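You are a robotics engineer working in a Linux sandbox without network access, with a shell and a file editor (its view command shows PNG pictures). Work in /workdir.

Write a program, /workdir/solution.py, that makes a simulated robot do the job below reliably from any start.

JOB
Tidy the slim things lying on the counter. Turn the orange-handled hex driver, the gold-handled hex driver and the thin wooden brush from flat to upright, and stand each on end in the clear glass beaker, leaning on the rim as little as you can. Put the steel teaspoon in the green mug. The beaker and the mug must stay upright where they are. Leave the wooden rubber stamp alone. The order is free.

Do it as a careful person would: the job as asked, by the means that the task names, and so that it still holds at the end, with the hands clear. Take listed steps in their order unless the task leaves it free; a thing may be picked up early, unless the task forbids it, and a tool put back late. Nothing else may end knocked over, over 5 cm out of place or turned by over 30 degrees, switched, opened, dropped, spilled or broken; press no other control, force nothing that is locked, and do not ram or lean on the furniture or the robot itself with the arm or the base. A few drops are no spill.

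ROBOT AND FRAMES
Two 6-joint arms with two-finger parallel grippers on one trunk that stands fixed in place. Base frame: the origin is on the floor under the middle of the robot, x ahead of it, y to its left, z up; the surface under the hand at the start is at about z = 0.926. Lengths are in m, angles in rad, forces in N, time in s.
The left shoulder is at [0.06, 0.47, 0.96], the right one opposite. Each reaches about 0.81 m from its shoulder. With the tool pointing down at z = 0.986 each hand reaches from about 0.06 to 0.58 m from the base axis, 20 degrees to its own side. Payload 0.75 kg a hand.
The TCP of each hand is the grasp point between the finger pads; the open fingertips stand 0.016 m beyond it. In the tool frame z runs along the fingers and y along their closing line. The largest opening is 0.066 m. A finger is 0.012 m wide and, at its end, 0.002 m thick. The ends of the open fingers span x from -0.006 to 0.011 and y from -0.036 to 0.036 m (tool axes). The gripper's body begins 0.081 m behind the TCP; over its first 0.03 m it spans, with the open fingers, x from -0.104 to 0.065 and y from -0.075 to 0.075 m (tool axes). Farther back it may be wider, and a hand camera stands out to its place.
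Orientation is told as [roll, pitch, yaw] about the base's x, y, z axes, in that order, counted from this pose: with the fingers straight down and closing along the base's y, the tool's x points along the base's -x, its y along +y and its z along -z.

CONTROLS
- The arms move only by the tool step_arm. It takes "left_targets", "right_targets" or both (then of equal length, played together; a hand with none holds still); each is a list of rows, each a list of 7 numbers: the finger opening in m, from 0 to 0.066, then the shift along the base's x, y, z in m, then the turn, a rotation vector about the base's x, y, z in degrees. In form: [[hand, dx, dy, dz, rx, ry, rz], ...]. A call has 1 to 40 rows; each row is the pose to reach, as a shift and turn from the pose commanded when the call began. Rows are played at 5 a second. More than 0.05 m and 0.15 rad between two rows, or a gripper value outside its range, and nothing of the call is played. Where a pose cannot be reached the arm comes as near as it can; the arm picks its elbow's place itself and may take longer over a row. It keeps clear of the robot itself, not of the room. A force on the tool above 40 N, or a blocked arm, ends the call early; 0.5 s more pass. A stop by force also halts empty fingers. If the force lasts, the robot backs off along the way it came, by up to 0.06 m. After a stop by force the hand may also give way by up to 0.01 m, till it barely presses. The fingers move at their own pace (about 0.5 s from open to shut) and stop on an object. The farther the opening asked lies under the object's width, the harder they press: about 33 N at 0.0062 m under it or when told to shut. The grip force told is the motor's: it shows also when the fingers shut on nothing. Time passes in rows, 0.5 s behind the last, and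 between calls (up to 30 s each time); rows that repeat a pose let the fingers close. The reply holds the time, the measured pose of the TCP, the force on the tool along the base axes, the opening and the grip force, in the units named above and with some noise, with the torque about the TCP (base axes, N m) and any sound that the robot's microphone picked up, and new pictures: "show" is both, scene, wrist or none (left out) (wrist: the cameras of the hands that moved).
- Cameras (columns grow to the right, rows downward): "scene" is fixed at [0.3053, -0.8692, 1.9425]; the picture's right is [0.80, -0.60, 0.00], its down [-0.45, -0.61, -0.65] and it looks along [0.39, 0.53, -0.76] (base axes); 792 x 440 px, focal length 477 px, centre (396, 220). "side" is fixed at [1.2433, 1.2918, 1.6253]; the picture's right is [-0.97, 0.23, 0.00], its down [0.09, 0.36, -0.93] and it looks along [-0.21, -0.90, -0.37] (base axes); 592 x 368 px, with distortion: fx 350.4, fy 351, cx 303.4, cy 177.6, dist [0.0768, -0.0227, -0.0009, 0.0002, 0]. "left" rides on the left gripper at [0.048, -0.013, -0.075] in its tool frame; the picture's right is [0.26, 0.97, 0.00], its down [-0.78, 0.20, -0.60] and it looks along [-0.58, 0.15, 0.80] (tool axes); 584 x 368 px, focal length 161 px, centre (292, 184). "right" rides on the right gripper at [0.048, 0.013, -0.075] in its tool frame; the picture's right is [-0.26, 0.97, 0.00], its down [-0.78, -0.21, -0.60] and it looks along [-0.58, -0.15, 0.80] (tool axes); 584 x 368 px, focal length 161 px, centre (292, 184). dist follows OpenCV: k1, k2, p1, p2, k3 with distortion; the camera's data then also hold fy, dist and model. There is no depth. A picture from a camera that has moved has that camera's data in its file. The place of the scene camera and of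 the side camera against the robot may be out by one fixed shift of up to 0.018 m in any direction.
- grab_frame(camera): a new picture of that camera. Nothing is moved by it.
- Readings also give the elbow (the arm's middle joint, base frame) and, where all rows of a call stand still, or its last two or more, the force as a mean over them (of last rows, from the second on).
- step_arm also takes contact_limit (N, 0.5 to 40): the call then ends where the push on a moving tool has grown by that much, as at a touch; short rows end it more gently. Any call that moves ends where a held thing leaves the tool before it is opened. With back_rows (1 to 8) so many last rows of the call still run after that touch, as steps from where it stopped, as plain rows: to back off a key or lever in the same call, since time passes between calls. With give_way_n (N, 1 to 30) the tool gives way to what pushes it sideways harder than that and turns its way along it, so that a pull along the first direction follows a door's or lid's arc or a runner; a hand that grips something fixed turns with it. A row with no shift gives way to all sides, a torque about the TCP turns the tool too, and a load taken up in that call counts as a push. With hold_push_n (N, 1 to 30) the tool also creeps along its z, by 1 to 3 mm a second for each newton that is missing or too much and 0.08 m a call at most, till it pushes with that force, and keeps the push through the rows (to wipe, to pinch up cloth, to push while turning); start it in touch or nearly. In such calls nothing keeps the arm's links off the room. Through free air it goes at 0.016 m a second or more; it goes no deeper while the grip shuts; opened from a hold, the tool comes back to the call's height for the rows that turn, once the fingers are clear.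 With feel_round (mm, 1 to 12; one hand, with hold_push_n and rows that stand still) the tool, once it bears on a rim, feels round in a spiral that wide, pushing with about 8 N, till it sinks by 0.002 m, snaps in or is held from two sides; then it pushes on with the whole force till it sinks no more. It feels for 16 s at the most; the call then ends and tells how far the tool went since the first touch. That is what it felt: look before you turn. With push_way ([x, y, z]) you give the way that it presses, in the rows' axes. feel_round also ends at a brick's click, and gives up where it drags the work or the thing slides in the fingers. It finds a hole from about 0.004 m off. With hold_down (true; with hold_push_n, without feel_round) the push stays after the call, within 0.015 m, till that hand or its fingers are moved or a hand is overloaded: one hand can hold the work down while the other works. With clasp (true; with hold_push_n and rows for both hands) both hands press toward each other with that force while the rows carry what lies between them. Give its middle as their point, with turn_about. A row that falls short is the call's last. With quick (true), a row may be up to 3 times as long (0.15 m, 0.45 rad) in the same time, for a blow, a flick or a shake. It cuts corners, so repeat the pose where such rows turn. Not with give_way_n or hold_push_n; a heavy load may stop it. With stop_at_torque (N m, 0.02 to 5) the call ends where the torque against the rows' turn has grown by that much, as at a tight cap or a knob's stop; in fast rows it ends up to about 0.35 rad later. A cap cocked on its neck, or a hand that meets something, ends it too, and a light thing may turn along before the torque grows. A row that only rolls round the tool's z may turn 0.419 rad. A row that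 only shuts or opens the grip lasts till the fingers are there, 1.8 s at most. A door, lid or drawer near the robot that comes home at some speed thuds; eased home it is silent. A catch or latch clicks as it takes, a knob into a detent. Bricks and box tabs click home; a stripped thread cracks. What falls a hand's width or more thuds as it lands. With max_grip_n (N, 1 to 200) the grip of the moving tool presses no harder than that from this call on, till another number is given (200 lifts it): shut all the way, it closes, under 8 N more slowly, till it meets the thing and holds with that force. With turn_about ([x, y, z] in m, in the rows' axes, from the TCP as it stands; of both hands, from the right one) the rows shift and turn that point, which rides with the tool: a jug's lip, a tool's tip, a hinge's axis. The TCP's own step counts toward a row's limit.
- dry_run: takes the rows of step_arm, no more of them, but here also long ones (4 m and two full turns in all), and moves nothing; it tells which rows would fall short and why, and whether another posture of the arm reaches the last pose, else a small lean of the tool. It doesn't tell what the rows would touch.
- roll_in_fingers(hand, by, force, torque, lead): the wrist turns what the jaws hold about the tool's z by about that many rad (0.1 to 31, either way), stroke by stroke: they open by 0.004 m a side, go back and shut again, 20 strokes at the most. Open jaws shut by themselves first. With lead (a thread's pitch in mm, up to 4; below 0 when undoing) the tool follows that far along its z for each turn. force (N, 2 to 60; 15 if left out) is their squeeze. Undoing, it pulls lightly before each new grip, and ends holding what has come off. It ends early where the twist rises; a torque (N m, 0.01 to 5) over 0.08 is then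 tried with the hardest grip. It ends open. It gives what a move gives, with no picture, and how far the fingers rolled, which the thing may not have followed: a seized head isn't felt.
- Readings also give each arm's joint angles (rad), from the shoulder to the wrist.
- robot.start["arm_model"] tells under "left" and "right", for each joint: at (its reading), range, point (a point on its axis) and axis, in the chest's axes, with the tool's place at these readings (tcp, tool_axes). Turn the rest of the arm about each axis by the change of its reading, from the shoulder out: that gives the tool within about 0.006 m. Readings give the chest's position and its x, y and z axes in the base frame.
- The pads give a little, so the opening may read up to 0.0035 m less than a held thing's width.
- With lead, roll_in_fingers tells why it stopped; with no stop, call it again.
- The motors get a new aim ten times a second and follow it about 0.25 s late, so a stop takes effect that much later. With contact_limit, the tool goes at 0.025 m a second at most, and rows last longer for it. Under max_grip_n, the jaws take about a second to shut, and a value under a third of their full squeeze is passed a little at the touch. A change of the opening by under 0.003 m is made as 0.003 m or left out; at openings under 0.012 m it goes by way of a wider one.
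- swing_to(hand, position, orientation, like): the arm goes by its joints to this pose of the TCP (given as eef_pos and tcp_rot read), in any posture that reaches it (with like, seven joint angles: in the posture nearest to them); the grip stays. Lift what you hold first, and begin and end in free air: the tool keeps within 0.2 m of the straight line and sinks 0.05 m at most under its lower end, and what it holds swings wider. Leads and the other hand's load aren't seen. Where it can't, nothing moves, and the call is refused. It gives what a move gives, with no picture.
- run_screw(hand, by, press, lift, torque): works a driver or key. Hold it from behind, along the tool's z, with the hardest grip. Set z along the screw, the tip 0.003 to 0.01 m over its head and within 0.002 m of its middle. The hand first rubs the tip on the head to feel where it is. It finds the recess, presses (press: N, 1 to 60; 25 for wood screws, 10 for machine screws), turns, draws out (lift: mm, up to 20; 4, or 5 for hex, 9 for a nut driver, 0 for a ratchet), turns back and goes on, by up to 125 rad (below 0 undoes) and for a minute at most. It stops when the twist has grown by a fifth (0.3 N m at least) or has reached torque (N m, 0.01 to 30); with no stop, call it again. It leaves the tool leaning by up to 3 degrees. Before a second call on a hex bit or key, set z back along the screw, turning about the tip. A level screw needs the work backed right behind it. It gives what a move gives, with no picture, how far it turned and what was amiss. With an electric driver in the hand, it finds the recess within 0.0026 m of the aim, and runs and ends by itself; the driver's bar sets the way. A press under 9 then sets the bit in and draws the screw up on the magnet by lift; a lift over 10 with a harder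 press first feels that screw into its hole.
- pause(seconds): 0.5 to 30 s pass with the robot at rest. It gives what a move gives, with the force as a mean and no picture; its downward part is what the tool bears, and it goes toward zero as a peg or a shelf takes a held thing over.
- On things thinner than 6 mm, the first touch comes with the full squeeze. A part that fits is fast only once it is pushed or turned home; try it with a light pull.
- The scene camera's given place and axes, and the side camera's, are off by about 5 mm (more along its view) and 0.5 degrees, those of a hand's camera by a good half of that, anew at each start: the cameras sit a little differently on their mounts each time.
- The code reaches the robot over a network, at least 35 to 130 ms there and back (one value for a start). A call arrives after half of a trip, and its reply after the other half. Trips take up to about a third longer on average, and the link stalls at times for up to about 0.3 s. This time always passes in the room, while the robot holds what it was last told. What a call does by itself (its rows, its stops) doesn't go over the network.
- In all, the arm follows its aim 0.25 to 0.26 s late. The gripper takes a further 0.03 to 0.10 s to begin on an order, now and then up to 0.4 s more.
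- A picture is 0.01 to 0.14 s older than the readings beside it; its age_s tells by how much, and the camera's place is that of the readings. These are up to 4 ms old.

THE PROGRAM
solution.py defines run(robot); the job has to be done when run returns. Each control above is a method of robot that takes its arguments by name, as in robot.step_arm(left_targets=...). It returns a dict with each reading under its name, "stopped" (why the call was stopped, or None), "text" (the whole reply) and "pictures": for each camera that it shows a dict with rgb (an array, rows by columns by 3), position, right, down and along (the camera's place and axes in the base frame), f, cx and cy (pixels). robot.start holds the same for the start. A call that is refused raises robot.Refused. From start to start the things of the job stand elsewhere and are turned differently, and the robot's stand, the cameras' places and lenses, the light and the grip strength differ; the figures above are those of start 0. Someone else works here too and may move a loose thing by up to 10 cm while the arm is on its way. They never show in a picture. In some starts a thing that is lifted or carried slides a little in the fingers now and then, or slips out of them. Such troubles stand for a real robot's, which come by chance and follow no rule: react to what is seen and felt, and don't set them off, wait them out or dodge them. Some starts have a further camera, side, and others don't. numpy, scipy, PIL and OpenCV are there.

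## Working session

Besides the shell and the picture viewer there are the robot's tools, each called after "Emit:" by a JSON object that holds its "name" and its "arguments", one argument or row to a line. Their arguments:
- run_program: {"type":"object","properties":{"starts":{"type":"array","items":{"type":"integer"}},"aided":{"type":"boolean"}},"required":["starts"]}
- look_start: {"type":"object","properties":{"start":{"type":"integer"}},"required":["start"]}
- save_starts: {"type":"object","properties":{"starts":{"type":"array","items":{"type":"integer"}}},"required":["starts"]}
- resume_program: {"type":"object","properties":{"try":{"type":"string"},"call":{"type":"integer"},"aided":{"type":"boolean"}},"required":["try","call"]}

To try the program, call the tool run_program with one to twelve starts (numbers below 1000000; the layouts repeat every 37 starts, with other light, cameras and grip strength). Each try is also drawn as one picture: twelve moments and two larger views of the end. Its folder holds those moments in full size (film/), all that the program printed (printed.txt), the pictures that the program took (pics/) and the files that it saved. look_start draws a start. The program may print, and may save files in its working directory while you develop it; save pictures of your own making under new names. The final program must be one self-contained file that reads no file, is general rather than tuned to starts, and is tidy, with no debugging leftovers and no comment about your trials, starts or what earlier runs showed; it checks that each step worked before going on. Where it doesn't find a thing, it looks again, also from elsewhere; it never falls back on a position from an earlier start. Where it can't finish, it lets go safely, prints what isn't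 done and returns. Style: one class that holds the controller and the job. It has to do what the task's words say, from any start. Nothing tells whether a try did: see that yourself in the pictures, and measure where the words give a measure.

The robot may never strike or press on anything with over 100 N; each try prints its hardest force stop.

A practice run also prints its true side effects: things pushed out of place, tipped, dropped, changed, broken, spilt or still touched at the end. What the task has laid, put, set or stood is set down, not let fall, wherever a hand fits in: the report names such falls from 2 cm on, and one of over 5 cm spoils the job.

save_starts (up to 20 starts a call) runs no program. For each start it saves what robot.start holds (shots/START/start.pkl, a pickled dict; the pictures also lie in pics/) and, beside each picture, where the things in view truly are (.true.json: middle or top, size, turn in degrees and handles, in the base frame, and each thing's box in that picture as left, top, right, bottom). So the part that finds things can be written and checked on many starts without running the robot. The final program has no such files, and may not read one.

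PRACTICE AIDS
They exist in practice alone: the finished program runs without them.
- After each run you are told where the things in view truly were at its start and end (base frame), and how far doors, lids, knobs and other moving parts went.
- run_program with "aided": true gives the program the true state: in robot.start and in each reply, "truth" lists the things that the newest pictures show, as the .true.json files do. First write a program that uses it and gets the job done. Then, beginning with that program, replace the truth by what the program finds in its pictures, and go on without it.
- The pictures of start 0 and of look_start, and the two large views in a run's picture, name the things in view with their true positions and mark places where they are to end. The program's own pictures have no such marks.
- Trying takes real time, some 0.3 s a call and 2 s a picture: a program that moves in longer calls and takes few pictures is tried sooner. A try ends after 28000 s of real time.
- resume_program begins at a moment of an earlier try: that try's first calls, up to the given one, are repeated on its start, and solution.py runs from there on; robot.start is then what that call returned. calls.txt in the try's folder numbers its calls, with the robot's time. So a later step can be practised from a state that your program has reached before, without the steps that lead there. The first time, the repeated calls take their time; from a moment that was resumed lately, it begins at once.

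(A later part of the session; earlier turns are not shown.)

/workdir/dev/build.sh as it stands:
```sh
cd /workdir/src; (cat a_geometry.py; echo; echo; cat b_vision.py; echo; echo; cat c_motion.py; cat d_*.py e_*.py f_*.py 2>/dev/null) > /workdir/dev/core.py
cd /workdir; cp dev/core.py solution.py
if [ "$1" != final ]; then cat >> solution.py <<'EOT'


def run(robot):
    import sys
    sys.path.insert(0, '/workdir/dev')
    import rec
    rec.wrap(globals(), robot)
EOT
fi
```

```bash
cd /workdir; cat src/d_look.py src/e_plan.py
```

```text
    # Seeing

    def snapshot(self, hand):
        """Take a picture with a hand's camera."""
        picture = self.robot.grab_frame(camera=hand)['pictures'][hand]
        joints, other = self.joints(hand), OTHER[hand]
        tcp, axes = forward(hand, joints)[:2]
        given = self.given_camera(picture)
        mount = Record(eye=axes.T @ (given.eye - tcp), axes=axes.T @ given.axes,
                       focal=given.focal, centre=given.centre)
        view = Record(hand=hand, joints=joints, mount=mount, rgb=picture['rgb'], marks={},
                      opening=self.width(hand),
                      other_arm=self.spheres(other, self.joints(other), self.width(other)))
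        self.develop(view)
        return view

    def develop(self, view):
        """Work out a view's camera and its colour maps, which leave out the robot itself."""
        view.camera = self.camera(view.hand, view.joints, view.mount)
        hidden = self.finger_mask(view.hand, view.opening, 4) | self.outline(view, *view.other_arm)
        hidden[[0, -1]] = hidden[:, [0, -1]] = True
        pixels = np.argwhere(~hidden)[::7]
        ground = back_project(view.camera, pixels[:, ::-1], COUNTER)
        work = np.linalg.norm((ground[:, :2] - self.middle[:2]) * [1.5, 1], axis=1)
        nearest = np.argsort(np.nan_to_num(work, nan=9))[:max((work < 0.4).sum(), 800)]
        view.maps = colour_maps(view.rgb, tuple(pixels[nearest].T), hidden)
        plain = (view.maps[WARM] < 0.08) & (view.maps[STEEL] < 0.6) & ~hidden
        share = [cv2.blur(mask.astype(np.float32), (61, 61)) for mask in (plain, ~hidden)]
        view.near_plain = share[0] > 0.35 * share[1]
        view.maps[:, hidden] = np.nan

    @staticmethod
    def outline(view, centres, radii):
        """The pixels of a view that these spheres cover."""
        mask = np.zeros(view.rgb.shape[:2], np.uint8)
        for centre, radius in zip(centres, radii):
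            sight = unit(centre - view.camera.eye)
            side = unit(np.cross(sight, view.camera.axes[:, 1]))
            pixels, depth = project(view.camera, centre + radius * (
                RING[:, :1] * side + RING[:, 1:2] * np.cross(sight, side)))
            if depth.min() > 0.01:
                cv2.fillConvexPoly(mask, cv2.convexHull(pixels.astype(np.int32)), 1)
        return mask > 0

    def unblocked(self, view, ignore, near=None):
        """The view without the other things, or without those that stand in front of a point.

        Their shadows could pass for the spoon, so they are left out as well where it is sought.
        """
        centres, radii = self.covers(ignore)
        if near is None:
            radii = radii + SHADOW * ('spoon' in ignore)
        else:
            front = (centres - near)[:, :2] @ unit((view.camera.eye - near)[:2]) > -0.005
            front &= centres[:, 2] > COUNTER + 0.01
            centres, radii = centres[front], radii[front]
        maps = np.where(self.outline(view, centres, radii), np.float16('nan'), view.maps)
        return Record(**{**vars(view), 'maps': maps})

    def find_fingers(self, hand, views):
        """Tell from the open fingers in these views how far the camera is off its given place."""
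        arm, shadows = self.arms[hand], []
        for view in views:
            light = cv2.GaussianBlur(view.rgb.astype(np.float32).mean(axis=2), (0, 0), 0.6)
            dark = 1 - np.minimum(light / np.percentile(light[:130], 75), 1.2)
            shadows.append(Record(camera=arm.mount, maps=dark[None].astype(np.float32)))
        pose = fit(shadows, finger_shape(arm.mount, views[0].opening), np.eye(4),
                   np.array([0.004, 0.004, 0.004, 0, 0, 0]), 0, (12, 6, 3, 2))[0]
        arm.shift = -pose[:3, 3]
        for view in views:
            self.develop(view)

    def match(self, thing, views, tolerance):
        """Mark a thing in those views that agree, within an angle, on where it is."""
        shape, slim, finds = thing.shape, thing.shape.length > 0, []
        centre, radius = (self.middle, 0.8) if thing.pose is None else (middle(thing), 0.6 * tolerance)
        for view in views:
            view.marks.pop(thing.name, None)
            poses = candidates(view, shape, centre, radius)
            if thing.pose is not None:
                poses = np.r_[poses, [thing.pose]]
            if len(poses):
                loose = [0.004, 0.004, 0.03 * tolerance, 0, 0.3 * tolerance * slim, 0.05 * slim]
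                pose, like, seen = climb([view], shape, poses, loose, shape.length / 2, self.random)
                if like > 0.5 and seen > 0.45:
                    finds.append((view, pose, like * seen))
        if not finds:
            return
        poses = np.array([pose for _, pose, _ in finds])
        eyes = np.array([view.camera.eye for view, _, _ in finds])
        anchor = shape.length / 2 * X + shape.seed[1][2] * Z
        rays = unit(placed(poses, anchor[None])[:, 0] - eyes)
        points = eyes + rays * ((COUNTER + shape.height + anchor[2] - eyes[:, 2]) / rays[:, 2])[:, None]
        agree = dot(unit(points[:, None] - eyes), rays) > np.cos(tolerance)
        if slim:
            agree &= poses[:, :3, 0] @ poses[:, :3, 0].T > np.cos(0.1 + 2.5 * tolerance)
        best = np.argmax(agree @ [weight for _, _, weight in finds])
        if agree[best].sum() < 2:
            return
        for (view, pose, _), agrees in zip(finds, agree[best]):
            if agrees:
                spread = [0.01, 0.01, 0.1 * tolerance, 0.3 * tolerance, tolerance, 0.1 * slim]
                view.marks[thing.name] = fit([view], shape, pose, spread, shape.length / 2)[1][0]
        angle = heading(poses[best, :3, 0])
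        thing.pose = resting(shape, np.r_[(points[best] - anchor[0] * level(angle))[:2], angle])

    def adjust(self, views):
        """Fit both arms' errors and the places of the marked things to all marks at once."""
        things = [thing for thing in self.things.values() if any(thing.name in v.marks for v in views)]
        if not things:
            raise RuntimeError('nothing is to be seen on the counter')
        places = np.array([[*thing.pose[:2, 3], heading(thing.pose[:3, 0])] for thing in things])
        first_slack = 30 + places.size
        freedom = [[1, 1, 1e-4 if thing.shape.round else 1] for thing in things]
        doubt = np.r_[ARM_DOUBT, ARM_DOUBT, np.ravel(freedom), np.tile(SLACK_DOUBT, len(views))]
        expected = np.r_[np.zeros(30), places.ravel(), np.zeros(6 * len(views))]
        values = np.r_[self.arms['left'].error, self.arms['right'].error, expected[30:]]
        steps = 1e-5 * np.eye(19, 18, -1)
        for scale in (30, 15, 8, 4, 2, 1, 1, 1, 1):
            normal, gradient = np.diag(doubt ** -2.0), (values - expected) / doubt ** 2
            for number, view in enumerate(views):
                arm = 15 * (view.hand == 'right') + np.arange(15)
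                slack = first_slack + 6 * number + np.arange(6)
                camera = self.camera(view.hand, view.joints + values[slack], view.mount,
                                     values[arm] + steps[:, None, :15])
                for index, thing in enumerate(things):
                    marks = view.marks.get(thing.name, np.zeros((0, 8)))
                    place = 30 + 3 * index + np.arange(3)
                    poses = resting(thing.shape, values[place] + steps[:, 15:])
                    residual = misfit(camera, placed(poses, marks[:, :3]), marks)
                    slope = (residual[1:] - residual[0]) / 1e-5
                    slope, columns = np.r_[slope, slope[:6]], np.r_[arm, place, slack]
                    weighted = 0.5 * slope * trust(residual[0] / scale)
                    normal[np.ix_(columns, columns)] += weighted @ slope.T
                    gradient[columns] += weighted @ residual[0]
            values -= np.linalg.solve(normal, gradient)
        self.arms['left'].error, self.arms['right'].error = values[:15], values[15:30]
        for thing, place in zip(things, values[30:first_slack].reshape(-1, 3)):
            thing.pose = resting(thing.shape, place)
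        for view, slack in zip(views, values[first_slack:].reshape(-1, 6)):
            view.camera = self.camera(view.hand, view.joints + slack, view.mount)

    def calibrate(self, views, tolerances):
        for tolerance in tolerances:
            for name in RODS + ('beaker',) * (tolerance < 0.1):
                self.match(self.things[name], views, tolerance)
            self.adjust(views)

    def locate(self, thing, views, radius):
        """Look for a thing on the counter around its last place; whether it is there."""
        shape, slim = thing.shape, thing.shape.length > 0
        views = [self.unblocked(view, [thing.name]) for view in views]
        centre = self.middle if thing.pose is None else middle(thing)

        def suggest():
            best = []
            for view in views:
                poses = candidates(view, shape, centre, radius)
                if len(poses):
                    order = np.argsort(-evidence(*likeness([view], shape, poses)))
                    best.extend(poses[order[:400 // len(views)]])
            return np.array(best)

        spread = np.array([0.003, 0.003, 0, 0, 0, 0.04 if slim else 0.3 * (not shape.round)])
        pose, like = identify(views, shape, thing.pose if thing.state == at_rest(shape) else None,
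                              suggest, spread, shape.length / 2, shape.loyalty, self.random)
        if not like:
            return False
        if thing.name == 'mug':
            pose = self.with_handle(thing, pose[:3, 3], views)
        self.settle(thing, pose)
        return True

    def with_handle(self, mug, place, views):
        """The mug's pose at this place, turned to where green shows beside its body."""
        angles = np.linspace(0, 2 * np.pi, 48, endpoint=False)
        poses = frame(place, turn(Z, angles + (0 if mug.pose is None else heading(mug.pose[:3, 0]))))
        score = 1.0 * (angles == 0)
        for view in views:
            body = self.outline(view, place + mug.shape.cover[:3, :3], [0.046] * 3)
            green = np.where(body, np.nan, view.maps[GREEN]) - 0.3
            score += np.nansum(look_up(green, *project(view.camera, placed(poses, MUG_HANDLE)),
                                       np.nan), axis=1)
        return poses[np.argmax(score)]

    def settle(self, thing, pose):
        """Note where a thing rests on the counter; what stands in it goes along."""
        for other in self.things.values():
            if other.state in ('standing', 'inside') and other.shape.vessel == thing.name:
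                other.pose = frame(pose[:3, 3] - thing.pose[:3, 3], np.eye(3)) @ other.pose
        thing.pose, thing.state = pose, at_rest(thing.shape)

    def scan(self, hand, targets, weights, views, near):
        """Look at weighted points from a new side; those that were well seen lose weight."""
        earlier = np.array([view.joints for view in views if view.hand == hand] + [REST + 9])

        def sharpness(rays, seen):
            distance = np.linalg.norm(rays, axis=-1)
            return seen * np.minimum(1, near / distance) ** 2 * ramp(-rays[..., 2] / distance, 0.3, 0.7)

        def merit(joints, rays, seen):
            apart = np.linalg.norm((joints[:, None] - earlier) * [2, 1.5, 1.5, 1, 1.5, 0.6], axis=-1)
            novelty = np.minimum(apart.min(axis=1), 2)
            return sharpness(rays, seen) @ weights / weights.sum() * (
                (0.2 + novelty) if near < 0.35 else (1 + 0.2 * novelty))

        self.travel(hand, self.viewpoint(hand, targets, merit, border=20))
        views.append(self.snapshot(hand))
        camera = views[-1].camera
        seen = np.isfinite(look_up(views[-1].maps[DARK], *project(camera, targets), np.nan))
        return weights * (1 - 0.6 * sharpness(targets - camera.eye, seen))

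    def survey(self):
        """Look the counter over, calibrate both arms on what lies there and find everything."""
        views, weights = [], np.ones(len(WORK_AREA))
        for hand in OTHER:
            self.rest(hand)
        for hand in OTHER:
            for _ in range(3):
                weights = self.scan(hand, WORK_AREA, weights, views, 0.4)
            self.find_fingers(hand, views[-3:])
            self.rest(hand)
        self.calibrate(views, [0.17])
        for name in ('mug', 'beaker', 'spoon'):
            self.locate(self.things[name], views, 0.8)
        places = np.array([middle(thing) for thing in self.things.values()
                           if thing.pose is not None and thing.name != 'mug'])
        targets = np.r_[places + 0.04 * X, places - 0.04 * X] if len(places) > 2 else WORK_AREA
        for hand in OTHER:
            for _ in range(4):
                self.scan(hand, targets, np.ones(len(targets)), views, 0.33)
            self.rest(hand)
        self.calibrate(views, [0.17, 0.06, 0.025])
        for thing in self.things.values():
            thing.state = 'lost'
        for name in ('mug', 'beaker', *RODS, 'stamp', 'spoon'):
            self.locate(self.things[name], views, 0.8)
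        self.surveyed = True

    # Planning

    def strain(self, hand, tools, opening, ignore):
        """The cost of passing through the tool poses along the last axis; infinite if it cannot."""
        joints = self.solve(hand, tools[..., :3, 3], tools[..., :3, :3])
        room = joint_room(joints).min(axis=-1)
        possible = (room > 0.02) & (np.ptp(joints, axis=-2).max(axis=-1) < 1.0)
        gap = np.zeros(room.shape)
        gap[possible] = np.concatenate([
            self.clearance(hand, batch, opening, ignore, tips_down=True, alone=True).min(axis=-1)
            for batch in np.array_split(joints[possible], possible.sum() // 300 + 1)])
        cost = (5 * ramp(room, 0.3, 0) ** 2 + 5 * ramp(gap, 0.016, 0) ** 2
                + 0.7 * ramp(joints[..., 2].min(axis=-1), STRETCHED_ELBOW + 0.1, 0.7)
                + 0.1 * joints[..., 0, 3] ** 2 + 0.03 * joints[..., 0, 5] ** 2)
        return np.where(gap > 0.002, cost, np.inf)

    def reach_cost(self, hand, thing, tools, opening):
        """The cost of bringing the fingers around a thing at these tool poses, and of lifting it."""
        way = np.stack([tools, drawn_back(tools, STAND_OFF), lifted(tools)], axis=-3)
        return self.strain(hand, way, opening, [thing.name])

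    @staticmethod
    def pinches(thing, rough):
        """Ways to pinch a lying thing: the tool in its frame, and its pose in the shut fingers.

        A rough pinch only has to shift the thing; if it comes askew, it turns it as it shuts.
        """
        pinches = []
        for *point, width, cost in thing.shape.holds:
            if point[0] < RIM_HEIGHT and not rough:
                continue
            skew, roll, pitch, side = combinations(
                np.radians([0, -25, 25, -45, 45] if rough else [0]), np.radians(np.linspace(-30, 30, 9)),
                np.radians(np.arange(-50, 51, 10) if rough else np.arange(-8, 53, 7.5)), [0, np.pi])
            square = turn(Y, pitch) @ TOOL_DOWN @ turn(Z, side)
            axes = turn(Z, skew) @ turn(X, roll) @ square
            opening = np.maximum(width + 0.01, AJAR) + 0.022 * np.abs(np.tan(skew))
            corner = 0.005 * np.abs(axes[:, 2, 0]) + (opening / 2 + 0.001) * np.abs(axes[:, 2, 1])
            depth = (thing.shape.height + point[2] - corner) / -axes[:, 2, 2]
            contact = FINGERTIP - np.outer(depth, Z)
            costs = (cost + (roll / 0.3) ** 2 + (skew / 0.4) ** 2 + 3 * ramp(depth, 0.005, 0.0015) ** 2
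                     + ((pitch / 0.7) ** 2 if rough else ((pitch - 0.38) / 0.4) ** 2 + 0.5 * side))
            tools = frame(point - apply(axes, contact), axes)
            held = frame(contact - apply(transposed(square), point), transposed(square))
            pinches += [Record(tool=tools[n], held=held[n], roll=roll[n], opening=opening[n],
                               cost=costs[n], width=width, along=point[0])
                        for n in np.flatnonzero(depth > 0.0015)]
        return sorted(pinches, key=lambda pinch: pinch.cost)

    def likely_hand(self, thing):
        """The hand that will probably put a thing in its vessel."""
        place = self.middle if thing.pose is None else middle(thing)
        vessel = middle(self.things[thing.shape.vessel])
        return min(OTHER, key=lambda hand: np.linalg.norm(place - SHOULDER[hand])
                   + 10 * max(np.linalg.norm(vessel - SHOULDER[hand]) - 0.72, 0))

    def spot(self, thing, hand):
        """Where a thing is to stand, from the middle of its vessel.

        The rods share three spots near the wall; the one that faces the last rod's arm comes last.
        """
        if thing.name not in RODS:
            return np.zeros(3)
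        centre = self.things['beaker'].pose[:3, 3]
        others = [self.things[name] for name in RODS if name != thing.name]
        shoulders = [SHOULDER[self.likely_hand(other)] for other in others if other.state != 'standing']
        gate = heading([SHOULDER[hand], *shoulders][-1] - centre)
        angles = np.linspace(-np.pi / 3, np.pi / 3, 41)
        spots = SPOT_RADIUS * level(gate + angles[:, None] + np.radians([0, 120, -120]))
        gaps = np.full(spots.shape[:2], 0.02)
        for other in others:
            if other.state == 'standing':
                bulk = placed(other.pose, other.shape.bulk[:, :3]) - centre
                apart = np.linalg.norm((spots[..., None, :] - bulk)[..., :2], axis=-1)
                gaps = np.minimum(gaps, (apart - other.shape.bulk[:, 3]).min(axis=-1))
        needed = 1 + len(shoulders)
        best = np.argmax(np.sort(gaps)[:, -needed] - 0.002 * np.abs(angles))
        free = spots[best, np.argsort(gaps[best])[-needed:]]
        return min(free, key=lambda spot: spot @ sum(shoulders, -len(shoulders) * centre))

    def upright(self, thing, spot, spin):
        """The pose of a thing that stands on a spot in its vessel."""
        vessel = self.things[thing.shape.vessel]
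        foot = vessel.pose[:3, 3] + spot + vessel.shape.floor * Z
        return frame(foot, turn(Z, spin) @ turn(Y, -np.pi / 2))

    def way_in(self, hand, thing, held, spot):
        """The best way to stand a thing, held so, on a spot: beside, over, down and away."""
        spins = np.linspace(0, 2 * np.pi, 48, endpoint=False)
        down = self.upright(thing, spot, spins) @ np.linalg.inv(held)
        back = -STAND_OFF * down[:, :3, 2]
        aside = 0.07 * unit(back * [1, 1, 0])
        rise = (RIM_HEIGHT + OVER_RIM - self.things[thing.shape.vessel].shape.floor) * Z
        shifts = np.stack(np.broadcast_arrays(aside + rise, rise, 0 * rise, back), axis=1)
        tools = frame(down[:, None, :3, 3] + shifts, down[:, None, :3, :3])
        costs = self.strain(hand, tools, thing.shape.holds[0, 3] + LET_GO, [thing.name])
        bulk = thing.shape.bulk
        lane = np.linspace(tools[:, 0], tools[:, 1], 6) @ held
        gap = self.gaps(placed(lane, bulk[:, :3]), bulk[:, 3], [thing.name, thing.shape.vessel])
        costs += 8 * ramp(gap.min(axis=(0, 2)), 0.007, -0.003) ** 2
        if self.arms[hand].load:
            joints = self.solve(hand, tools[:, 0, :3, 3], tools[:, 0, :3, :3])
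            costs += 0.3 * np.linalg.norm(joints - self.joints(hand), axis=1).clip(0, 1)
        best = np.argmin(costs)
        return Record(cost=costs[best], spin=spins[best], spot=spot, tools=tools[best],
                      vessel_place=middle(self.things[thing.shape.vessel]))

    def berths(self, thing):
        """Free poses on the counter, inside the area that things have been seen to lie on."""
        x, y, angle = combinations(np.arange(0.38, 0.68, 0.03), np.arange(-0.6, 0.5, 0.04),
                                   np.linspace(0, 2 * np.pi, 16, endpoint=False))
        feet = np.c_[x, y] - thing.shape.length / 2 * level(angle)[:, :2]
        poses = resting(thing.shape, np.c_[feet, angle])
        ends = placed(poses, np.outer([-0.01, thing.shape.length + 0.01], X))[..., :2]
        known = np.array(self.footprints)
        sides = [known * [0, 0.85] + [x, 0] for x in (0.39, 0.7)]
        area = Delaunay(np.concatenate([known, *sides]), qhull_options='QJ')
        poses = poses[(area.find_simplex(ends) >= 0).all(axis=1)]
        bulk = thing.shape.bulk
        gap = self.gaps(placed(poses, bulk[:, :3]), bulk[:, 3], [thing.name]).min(axis=1)
        return poses[gap > 0.022]

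    def onward_costs(self, thing, poses):
        """Roughly what it costs to bring a thing to each of these poses and on to its vessel.

        At a high price, it may also be shifted once more by the hand that reaches the vessel.
        """
        fine, rough = ([pinch for pinch in self.pinches(thing, rough) if pinch.tool[1, 1] ** 2 > 0.999]
                       for rough in (False, True))
        options = [(hand, pinch, self.way_in(hand, thing, pinch.held, self.spot(thing, hand)).cost)
                   for hand in OTHER for pinch in fine[:8]]
        able = min(OTHER, key=lambda hand: np.linalg.norm(
            middle(self.things[thing.shape.vessel]) - SHOULDER[hand]))
        options += [(able, pinch, 12) for pinch in rough if abs(pinch.tool[0, 2]) > 0.6]
        costs = np.full(len(poses), np.inf)
        for hand, pinch, cost in options:
            dear = np.flatnonzero(costs > cost + pinch.cost + 1)
            costs[dear] = np.minimum(costs[dear], cost + pinch.cost + self.reach_cost(
                hand, thing, poses[dear] @ pinch.tool, 0.04))
        ends = placed(poses, np.outer([0, thing.shape.length], X))
        return costs + 2.5 + 3 * np.linalg.norm(ends - middle(thing), axis=-1).mean(axis=-1)

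    def laying(self, hand, thing, pinch, berths):
        """The tool poses that lay a pinched thing on these berths, and their costs."""
        tools = berths @ frame(np.zeros(3), turn(X, pinch.roll)) @ np.linalg.inv(pinch.held)
        return tools, self.reach_cost(hand, thing, tools, pinch.width + LET_GO)

    def plan(self, thing):
        """The cheapest hand and pinch for a lying thing, and whether it has to be shifted first."""
        best = Record(cost=np.inf)
        for rough in (False, True):
            pinches = self.pinches(thing, rough)
            tools = thing.pose @ np.array([pinch.tool for pinch in pinches])
            if rough:
                if best.cost < 5:
                    break
                berths = self.berths(thing)
                onward = self.onward_costs(thing, berths)
            for hand in OTHER:
                costs = [pinch.cost for pinch in pinches] + self.reach_cost(hand, thing, tools, OPEN)
                for index in np.argsort(costs)[:25 if rough else None]:
                    if costs[index] >= best.cost:
                        break
                    pinch = pinches[index]
                    cost = pinch.cost + self.reach_cost(hand, thing, tools[[index]],
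                                                        max(pinch.opening, OPEN))[0]
                    if rough:
                        cost += np.min(onward + self.laying(hand, thing, pinch, berths)[1],
                                       initial=np.inf)
                    else:
                        cost += self.way_in(hand, thing, pinch.held, self.spot(thing, hand)).cost
                    if cost < best.cost:
                        best = Record(cost=cost, hand=hand, pinch=pinch, shift_first=rough)
        return best
```

```bash
cd /workdir; cat src/f_job.py; cat dev/rec.py; cat dev/ed.py
```

```text
    # Keeping track of things

    def is_gone(self, thing, views):
        """Whether close views show a thing's place on the counter, but not the thing."""
        close = [self.unblocked(view, [thing.name]) for view in views
                 if np.linalg.norm(view.camera.eye - middle(thing)) < 0.4]
        if not close:
            return False
        spread = np.array([0.002, 0.002, 0, 0, 0, 0.02])
        _, like, seen = climb(close, thing.shape, thing.pose[None], spread,
                              thing.shape.length / 2, self.random)
        return like < 0.25 and seen > 0.7

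    def refresh(self, views):
        """Check that the things in close view are where they were, and follow any that moved."""
        for thing in self.things.values():
            if thing.state == at_rest(thing.shape) and self.is_gone(thing, views):
                if not self.locate(thing, views, 0.12):
                    thing.state = 'lost'

    def confirm(self, hand, thing):
        """Look at a lying thing under a hand, and check that it is still there."""
        expected, views = tips(thing), [self.snapshot(hand)]
        if not self.locate(thing, views, 0.12):
            thing.state = 'lost'
            raise RuntimeError('it is not where it was')
        if np.linalg.norm(tips(thing) - expected, axis=1).max() > 0.02:
            raise RuntimeError('it has been moved')
        return views

    def search(self, thing):
        """Look for a lost thing on the counter from ever new sides, first around its last place.

        Two views have to show it at the same place; otherwise it is missing.
        """
        def around(centre, radius):
            return 0.02 + np.exp(-dot(*[(WORK_AREA - centre)[:, :2]] * 2) / radius ** 2)

        last, views, sightings = thing.pose, [], []
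        weights = around(self.middle if last is None else middle(thing), 0.15)
        for look in range(8):
            aim = WORK_AREA[np.argmax(weights)]
            hand = min(OTHER, key=lambda hand: np.linalg.norm(aim - SHOULDER[hand]))
            self.rest(OTHER[hand])
            weights = self.scan(hand, WORK_AREA, weights, views, 0.25)
            if self.locate(thing, views[-1:], 0.8 if last is None else 0.15 + 0.05 * look):
                if any(np.linalg.norm(tips(thing) - seen, axis=1).max() < 0.02 for seen in sightings):
                    return
                sightings.append(tips(thing))
                weights = around(middle(thing), 0.1)
                self.settle(thing, last)
                thing.state = 'lost'
        thing.state = 'missing'

    def review(self, rod):
        """Look into the beaker from new sides for a lost rod; whether it stands there."""
        views = []
        for hand in [*OTHER, *OTHER]:
            self.rest(OTHER[hand])
            self.watch(hand, self.things['beaker'], rod.pose[None], level(2.0 * len(views)))
            views.append(self.snapshot(hand))
            if len(views) > 1 and self.inspect(rod, views):
                return True
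        return False

    def measure(self, hand, views):
        """Find how the load sits in the fingers; its likeness if it is seen there."""
        load, tool = self.arms[hand].load, frame(*self.tool(hand))
        thing, expected = load.thing, tool @ load.held
        views = [self.unblocked(view, [thing.name], expected[:3, 3]) for view in views]
        spread = np.array([0.004, 0.001, 0.002, 0, 0.05, 0.015])

        def suggest():
            slides = self.random.normal(0, [3, 1, 1, 0, 5, 1], (1500, 6)) * spread
            return nudged(expected, slides * np.linspace(0, 1, 1500)[:, None], load.along)

        pose, like = identify(views, thing.shape, expected, suggest, spread, load.along,
                              thing.shape.loyalty, self.random)
        thing.pose = pose if like else expected
        load.held = np.linalg.inv(tool) @ thing.pose
        return like

    def inspect(self, thing, views):
        """Find how a rod stands in its vessel; its likeness if it is seen there."""
        shape, vessel = thing.shape, self.things[thing.shape.vessel]
        views = [self.unblocked(view, [thing.name], middle(vessel)) for view in views]

        def suggest(count=4000):
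            feet, tops = (radius * np.sqrt(self.random.random((count, 1)))
                          * level(self.random.uniform(0, 2 * np.pi, count))
                          for radius in (0.025, 0.035))
            axis = unit(tops - feet + (RIM_HEIGHT - vessel.shape.floor) * Z)
            poses = self.upright(thing, feet, self.random.uniform(0, 2 * np.pi, count))
            tilts = turn(unit(np.cross(Z, axis)), np.arccos(axis[:, 2]))
            return frame(poses[:, :3, 3], tilts @ poses[:, :3, :3])

        spread = np.array([0.0005, 0.002, 0.002, 0, 0.03, 0.03])
        pose, like = identify(views, shape, thing.pose, suggest, spread, shape.length / 3, 1.4,
                              self.random)
        if like:
            thing.pose, thing.state = pose, 'standing'
        return like

    # Handling things

    def move_tool(self, hand, tool, **manner):
        self.glide(hand, tool[:3, 3], tool[:3, :3], **manner)

    def approach(self, hand, tool):
        """Travel to a tool pose, which is the way out again of the close work that follows."""
        self.travel(hand, self.solve(hand, tool[:3, 3], tool[:3, :3]))
        self.arms[hand].exit = tool

    def withdraw(self, hand):
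        """Leave close work for free air; empty fingers open a little first."""
        arm = self.arms[hand]
        if arm.exit is not None:
            if not arm.load and arm.opening == SHUT:
                self.grip(hand, max(self.width(hand) + LET_GO, AJAR))
            self.move_tool(hand, arm.exit, step=0.006)
            arm.exit = None

    def pick(self, hand, thing, pinch):
        """Pinch a lying thing, looking again on the way down, and lift it."""
        arm = self.arms[hand]
        self.grip(hand, max(pinch.opening, OPEN))
        self.approach(hand, drawn_back(thing.pose @ pinch.tool, STAND_OFF))
        self.refresh(self.confirm(hand, thing))
        self.move_tool(hand, drawn_back(thing.pose @ pinch.tool, 0.02), settle=True)
        self.confirm(hand, thing)
        tool = thing.pose @ pinch.tool
        self.grip(hand, pinch.opening)
        self.move_tool(hand, drawn_back(tool, 0.004), settle=True)
        self.glide(hand, tool[:3, 3] - 0.003 * Z, tool[:3, :3], step=0.003, settle=True)
        self.grip(hand, SHUT)
        if not pinch.width / 3 < self.width(hand) < pinch.width + 0.004:
            raise RuntimeError('the fingers missed it')
        arm.load = Record(thing=thing, origin=thing.pose, held=pinch.held, roll=pinch.roll,
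                          along=pinch.along, width=self.width(hand))
        thing.state, arm.exit = 'held', lifted(tool)
        self.withdraw(hand)

    def let_go(self, hand, state):
        """Open the fingers a little and draw them back."""
        self.ease(hand)
        arm, tool = self.arms[hand], frame(*self.tool(hand))
        arm.load.thing.pose, arm.load.thing.state = tool @ arm.load.held, state
        arm.load, arm.exit = None, drawn_back(tool, STAND_OFF)
        self.withdraw(hand)

    def lay(self, hand):
        """Lay the load on the counter where it can best be taken on, or else where it was."""
        load = self.arms[hand].load
        thing, berths = load.thing, np.r_[self.berths(load.thing), [load.origin]]
        tools, costs = self.laying(hand, thing, load, berths)
        if self.things[thing.shape.vessel].state == 'standing':
            costs += np.minimum(self.onward_costs(thing, berths), 50)
        best = np.argmin(costs) if costs.min() < np.inf else -1
        bulk = placed(berths[best], thing.shape.bulk[:, :3]), thing.shape.bulk[:, 3]
        needed = min(self.gaps(*bulk).min() - 0.003, 0.008)
        self.approach(hand, lifted(tools[best]))
        self.refresh([self.snapshot(hand)])
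        if self.gaps(*bulk).min() < needed:
            raise RuntimeError('its place is taken')
        self.move_tool(hand, drawn_back(tools[best], 0.01), settle=True)
        self.move_tool(hand, tools[best], step=0.003, settle=True)
        self.let_go(hand, 'lying')
        thing.pose = berths[best]
        self.confirm(hand, thing)

    def watch(self, hand, vessel, poses, across):
        """Aim a hand's camera anew at a vessel and at a slim thing in these poses, the last in it."""
        rim = vessel.pose[:3, 3] + RIM_HEIGHT * Z + RIM_RADIUS * RING[::3]
        rods = placed(poses[::-1], np.outer([0.005, 0.04, 0.08, 0.15], X)).reshape(-1, 3)

        def merit(joints, rays, seen):
            sight = rays[:, :len(rim)].mean(axis=1)
            distance, sight = np.linalg.norm(sight, axis=-1), unit(sight)
            novelty = ramp(np.abs(joints - self.joints(hand)).max(axis=1), 0, 0.5)
            return (seen.mean(axis=1) ** 3 * np.minimum(1, 0.22 / distance) * ramp(distance, 0.12, 0.2)
                    * (0.5 + np.abs(sight @ across)) * ramp(-sight[:, 2], 0.25, 0.6) * novelty)

        self.travel(hand, self.viewpoint(hand, np.r_[rim, rods], merit, [vessel.name], 25,
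                                         len(rim) + 3))

    def look_in(self, hand):
        """See the load and its vessel with both hands' cameras; whether both show.

        What does not show is taken to be as it was. The spoon mirrors what is around it,
        so it is only measured against the counter, and does not have to show.
        """
        load = self.arms[hand].load
        thing, vessel = load.thing, self.things[load.thing.shape.vessel]
        views = [self.snapshot(OTHER[hand]), self.snapshot(hand)]
        found = any(self.locate(vessel, some, 0.12) for some in (views, views[:1]))
        if not found and self.is_gone(vessel, views[:1]):
            vessel.state = 'lost'
            raise RuntimeError(f'the {vessel.name} is not where it was')
        if thing.name in RODS:
            return self.measure(hand, views) and found
        thing.pose = frame(*self.tool(hand)) @ load.held
        if not self.over_vessel(thing):
            self.measure(hand, views[:1])
        return found

    def come_beside(self, hand):
        """Turn the load upright beside its vessel, in the other hand's view; the way in from there."""
        arm, load, seen = self.arms[hand], self.arms[hand].load, False
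        thing, vessel = load.thing, self.things[load.thing.shape.vessel]
        for looks in range(5):
            way = self.way_in(hand, thing, load.held, self.spot(thing, hand))
            if way.cost == np.inf:
                raise RuntimeError(f'no way into the {vessel.name}')
            joints = self.solve(hand, way.tools[:, :3, 3], way.tools[:, :3, :3])
            offset = np.linalg.norm(way.tools[0, :3, 3] - self.tool(hand)[0])
            if offset > 0.032 or np.abs(joints[0] - self.joints(hand)).max() > 0.4:
                self.travel(hand, joints[0])
            elif seen:
                return way
            arm.booked = list(joints[[1, 3, 2]])
            self.watch(OTHER[hand], vessel, way.tools[:3] @ load.held, way.tools[2, :3, 1])
            arm.booked = []
            seen = self.look_in(hand)
        raise RuntimeError(f'it does not show beside the {vessel.name}')

    def lower(self, hand, way, height):
        """Move the load to where it is upright at a height over its spot, and look at it there.

        Gives how far it is off, as a share of the tolerance.
        """
        arm, load = self.arms[hand], self.arms[hand].load
        thing, vessel = load.thing, self.things[load.thing.shape.vessel]
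        tool = self.upright(thing, way.spot + height * Z, way.spin) @ np.linalg.inv(load.held)
        if self.clearance(hand, self.solve(hand, tool[:3, 3], tool[:3, :3]), load.width) < -0.004:
            raise RuntimeError('it has slid too far in the fingers')
        if height > RIM_HEIGHT - vessel.shape.floor:
            arm.exit = tool
        self.move_tool(hand, tool, step=0.006, settle=height > 0.01)
        self.look_in(hand)
        if np.linalg.norm(middle(vessel) - way.vessel_place) > 0.015:
            raise RuntimeError(f'the {vessel.name} has been moved')
        miss = thing.pose[:3, 3] - self.upright(thing, way.spot + max(height, 0) * Z, 0)[:3, 3]
        return max(np.linalg.norm(miss[:2]) / 0.0027, miss[2] / 0.006, lean(thing) / 0.028)

    def line_up(self, hand, way, height, slack=1.0):
        """Bring the load upright over its spot at a height, correcting by sight."""
        if not any(self.lower(hand, way, height) < slack * share for share in (1, 1.2, 1.5, 2)):
            raise RuntimeError('it cannot be lined up')

    def stand_rod(self, hand):
        """Set the held rod on its end in the beaker, let go and see how the rods stand."""
        rod, way = self.arms[hand].load.thing, self.come_beside(hand)
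        self.line_up(hand, way, RIM_HEIGHT + OVER_RIM - SHAPES['beaker'].floor)
        self.line_up(hand, way, 0.055)
        for tolerance in (1.4, 1.8, np.inf):
            self.line_up(hand, way, 0.014)
            if self.lower(hand, way, -PRESS) < tolerance:
                break
        self.let_go(hand, 'standing')
        views = [self.snapshot(OTHER[hand]), self.snapshot(hand)]
        for other in map(self.things.get, RODS):
            if other.state == 'standing' and not self.inspect(other, views) and other is rod:
                rod.state = 'lost'

    def put_spoon(self, hand):
        """Lower the held spoon to the mug's floor, let go and see that the mug is around it."""
        spoon, way = self.arms[hand].load.thing, self.come_beside(hand)
        self.line_up(hand, way, RIM_HEIGHT + OVER_RIM - SHAPES['mug'].floor, slack=2.5)
        self.line_up(hand, way, 0.002, slack=3)
        self.let_go(hand, 'lost')
        self.locate(self.things['mug'], [self.snapshot(OTHER[hand])], 0.12)
        if self.over_vessel(spoon):
            spoon.state = 'inside'

    # The job

    def recover(self):
        """Get both hands free and in free air, and learn where everything is."""
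        for hand, arm in self.arms.items():
            arm.booked = []
            if self.has_slipped(hand):
                thing = arm.load.thing
                thing.pose, thing.state = frame(*self.tool(hand)) @ arm.load.held, 'lost'
                arm.load = None
            self.withdraw(hand)
            if arm.load:
                self.rest(OTHER[hand])
                self.lay(hand)
        if not self.surveyed:
            self.survey()
        for thing in sorted(self.things.values(), key=lambda thing: thing.shape.length):
            if thing.state == 'lost':
                if not (thing.name in RODS and self.over_vessel(thing) and self.review(thing)):
                    self.search(thing)
            if thing.state == at_rest(thing.shape):
                self.footprints.extend(tips(thing)[:, :2])

    def advance(self, thing):
        """Take a thing one step further: shift it or put it in its vessel. False if it cannot."""
        if thing.state != 'lying' or self.things[thing.shape.vessel].state != 'standing':
            return False
        plan = self.plan(thing)
        if plan.cost == np.inf:
            return False
        self.rest(OTHER[plan.hand])
        self.grip(OTHER[plan.hand], WIDE)
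        self.pick(plan.hand, thing, plan.pinch)
        if plan.shift_first:
            self.lay(plan.hand)
        elif thing.name in RODS:
            self.stand_rod(plan.hand)
        else:
            self.put_spoon(plan.hand)
        return True

    def persist(self, label, step, *arguments):
        """Repeat a step while it has more to do, recovering from setbacks on the way."""
        for _ in range(6):
            try:
                self.recover()
                if not step(*arguments):
                    return
            except (RuntimeError, self.robot.Refused) as setback:
                print(f'{label}: {setback}')

    def finish(self):
        for hand in OTHER:
            self.rest(hand)

    def work(self):
        """Do the job, going round again for what is left, and say what could not be done."""
        for _ in range(2):
            for thing in self.things.values():
                if thing.state == 'missing':
                    thing.state = 'lost'
            for name in ORDER:
                self.persist(name, self.advance, self.things[name])
        self.persist('at the end', self.finish)
        for name in ORDER:
            thing = self.things[name]
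            if thing.state not in ('standing', 'inside'):
                print(f'Not done: the {name} is {thing.state}, not in the {thing.shape.vessel}.')


def run(robot):
    Tidier(robot).work()
"""development wrapper: logs calls, pictures and internal state"""
import pickle, copy, time, traceback, inspect, sys
import numpy as np
CAP=430
def wrap(ns, robot):
    T=ns['Tidier']; log=[]; calls=[]; clock={}; t00=time.time(); out=open('trace.txt','w')
    class Proxy:
        start=robot.start; Refused=robot.Refused
        def __getattr__(self,name):
            def call(**k):
                if len(calls)>=CAP: raise KeyError('cap')
                t0=time.time()
                try: r=getattr(robot,name)(**k); c=clock.setdefault(name,[0,0.]); c[0]+=1; c[1]+=time.time()-t0
                except Exception as e:
                    calls.append((name,k,None,str(e))); raise
                calls.append((name,k,r,None)); return r
            return call
    def note(*a): print(len(calls),*a,file=out,flush=True)
    def state(s):
        return dict(arms={h:dict(error=a.error.copy(),shift=a.shift.copy(),load=None if not a.load else dict(name=a.load.thing.name,**{k:copy.deepcopy(v) for k,v in vars(a.load).items() if k!='thing'})) for h,a in s.arms.items()},
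                    things={n:(t.state,None if t.pose is None else t.pose.copy()) for n,t in s.things.items()},reply={k:v for k,v in s.reply.items() if k!='pictures'})
    class D(T):
        def snapshot(s,hand):
            v=T.snapshot(s,hand); log.append(dict(kind='snap',call=len(calls)-1,hand=hand,where=[f.function for f in inspect.stack(0)[1:4]],**state(s))); v.index=len(log)-1; return v
        def glide(s,hand,tcp,axes=None,**k):
            T.glide(s,hand,tcp,axes,**k); p,R=s.tool(hand)
            note('glide',hand,tcp.round(3),'err',((p-tcp)*1e3).round(1),'' if axes is None else np.degrees(ns['rotation_vector'](R@axes.T)).round(1),'tipz %.1f'%((p+R@ns['FINGERTIP'])[2]*1e3-926),'F',s.reply[hand+'_wrist_force'])
        def grip(s,hand,o):
            T.grip(s,hand,o); p,R=s.tool(hand); note('grip',hand,round(o,4),s.width(hand),'tipz %.1f'%((p+R@ns['FINGERTIP'])[2]*1e3-926))
        def plan(s,thing):
            p=T.plan(s,thing)
            if np.isfinite(p.cost):
                R=p.pinch.tool[:3,:3]; note('plan',thing.name,p.hand,'%.1f s%.0f p%.0f r%.0f'%(p.cost,p.pinch.along*1e3,np.degrees(np.arcsin(-R[0,2])),np.degrees(np.arctan2(R[1,2],-R[2,2]))),'flip'*int(R[0,0]>0),'shift'*p.shift_first)
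            return p
    for fn in ('locate','measure','inspect'):
        def make(fn):
            def f(s,a,views,*r):
                ok=getattr(T,fn)(s,a,views,*r); t=s.arms[a].load.thing if fn=='measure' else a
                like=np.ravel(getattr(ns['identify'],'log',[]))
                log.append(dict(kind=fn,name=t.name,ok=ok,views=[v.index for v in views],like=like,args=r,**state(s)))
                extra=''
                if fn=='measure':
                    L=s.arms[a].load; g=np.linalg.inv(L.held)@np.r_[ns['FINGERTIP'],1]; extra='tip in thing %s pitch %.1f yaw %.1f'%((g[:3]*1e3).round(1),np.degrees(np.arcsin(-L.held[2,0])),np.degrees(L.held[1,0]))
                    V=s.things[t.shape.vessel]; extra+=' foot %s lean %s'%(((t.pose[:3,3]-V.pose[:3,3])*1e3).round(1),np.degrees(t.pose[:2,0]).round(1))
                elif fn=='inspect' and ok: extra='foot %s lean %s'%(((t.pose[:3,3]-s.things[t.shape.vessel].pose[:3,3])*1e3).round(1),np.degrees(t.pose[:2,0]).round(1))
                elif t.pose is not None: extra='%s %s'%(t.pose[:3,3].round(4),t.pose[:3,0].round(3))
                note('#%d'%(len(log)-1),fn,t.name,bool(ok),np.round(like,2),extra); return ok
            return f
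        setattr(D,fn,make(fn))
    ns['print']=lambda *a:(note('PRINT',*a),print(len(calls),str(' '.join(a))[:150]))
    s=D(Proxy())
    try: s.work()
    except Exception as e: traceback.print_exc(file=out); print('CRASH',repr(e),traceback.extract_tb(e.__traceback__)[-1][1:3])
    finally:
        log.append(dict(kind='end',**state(s))); out.flush()
        print('leans',[(t.name[:3],t.state[:5],round(float(np.degrees(ns['lean'](t))),1)) for t in s.things.values() if t.shape.length and t.pose is not None])
        import resource; note('clock',{k:(v[0],round(v[1])) for k,v in clock.items()},'wall',round(time.time()-t00),'cpu',round(time.process_time()),'sim',s.reply['time'],'rss',resource.getrusage(0).ru_maxrss>>10,'began',time.strftime('%X',time.localtime(t00)))
        pickle.dump(dict(log=log,calls=calls,start=robot.start),open('log.pkl','wb'))
def sub(f,a,b,n=1):
    s=open(f).read(); assert a in s,(f,a); open(f,'w').write(s.replace(a,b) if n==0 else s.replace(a,b,n))
def cut(f,a,b,new):
    s=open(f).read(); i=s.index(a); j=s.index(b,i) if b else len(s); open(f,'w').write(s[:i]+new+s[j:])
A,B,C,D,E,F=['/workdir/src/'+x for x in('a_geometry.py','b_vision.py','c_motion.py','d_look.py','e_plan.py','f_job.py')]
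```

```bash
cd /workdir; sh dev/build.sh; python -c "import ast;ast.parse(open('solution.py').read())"; cp -r src src_020
```

```text
(no output)
```

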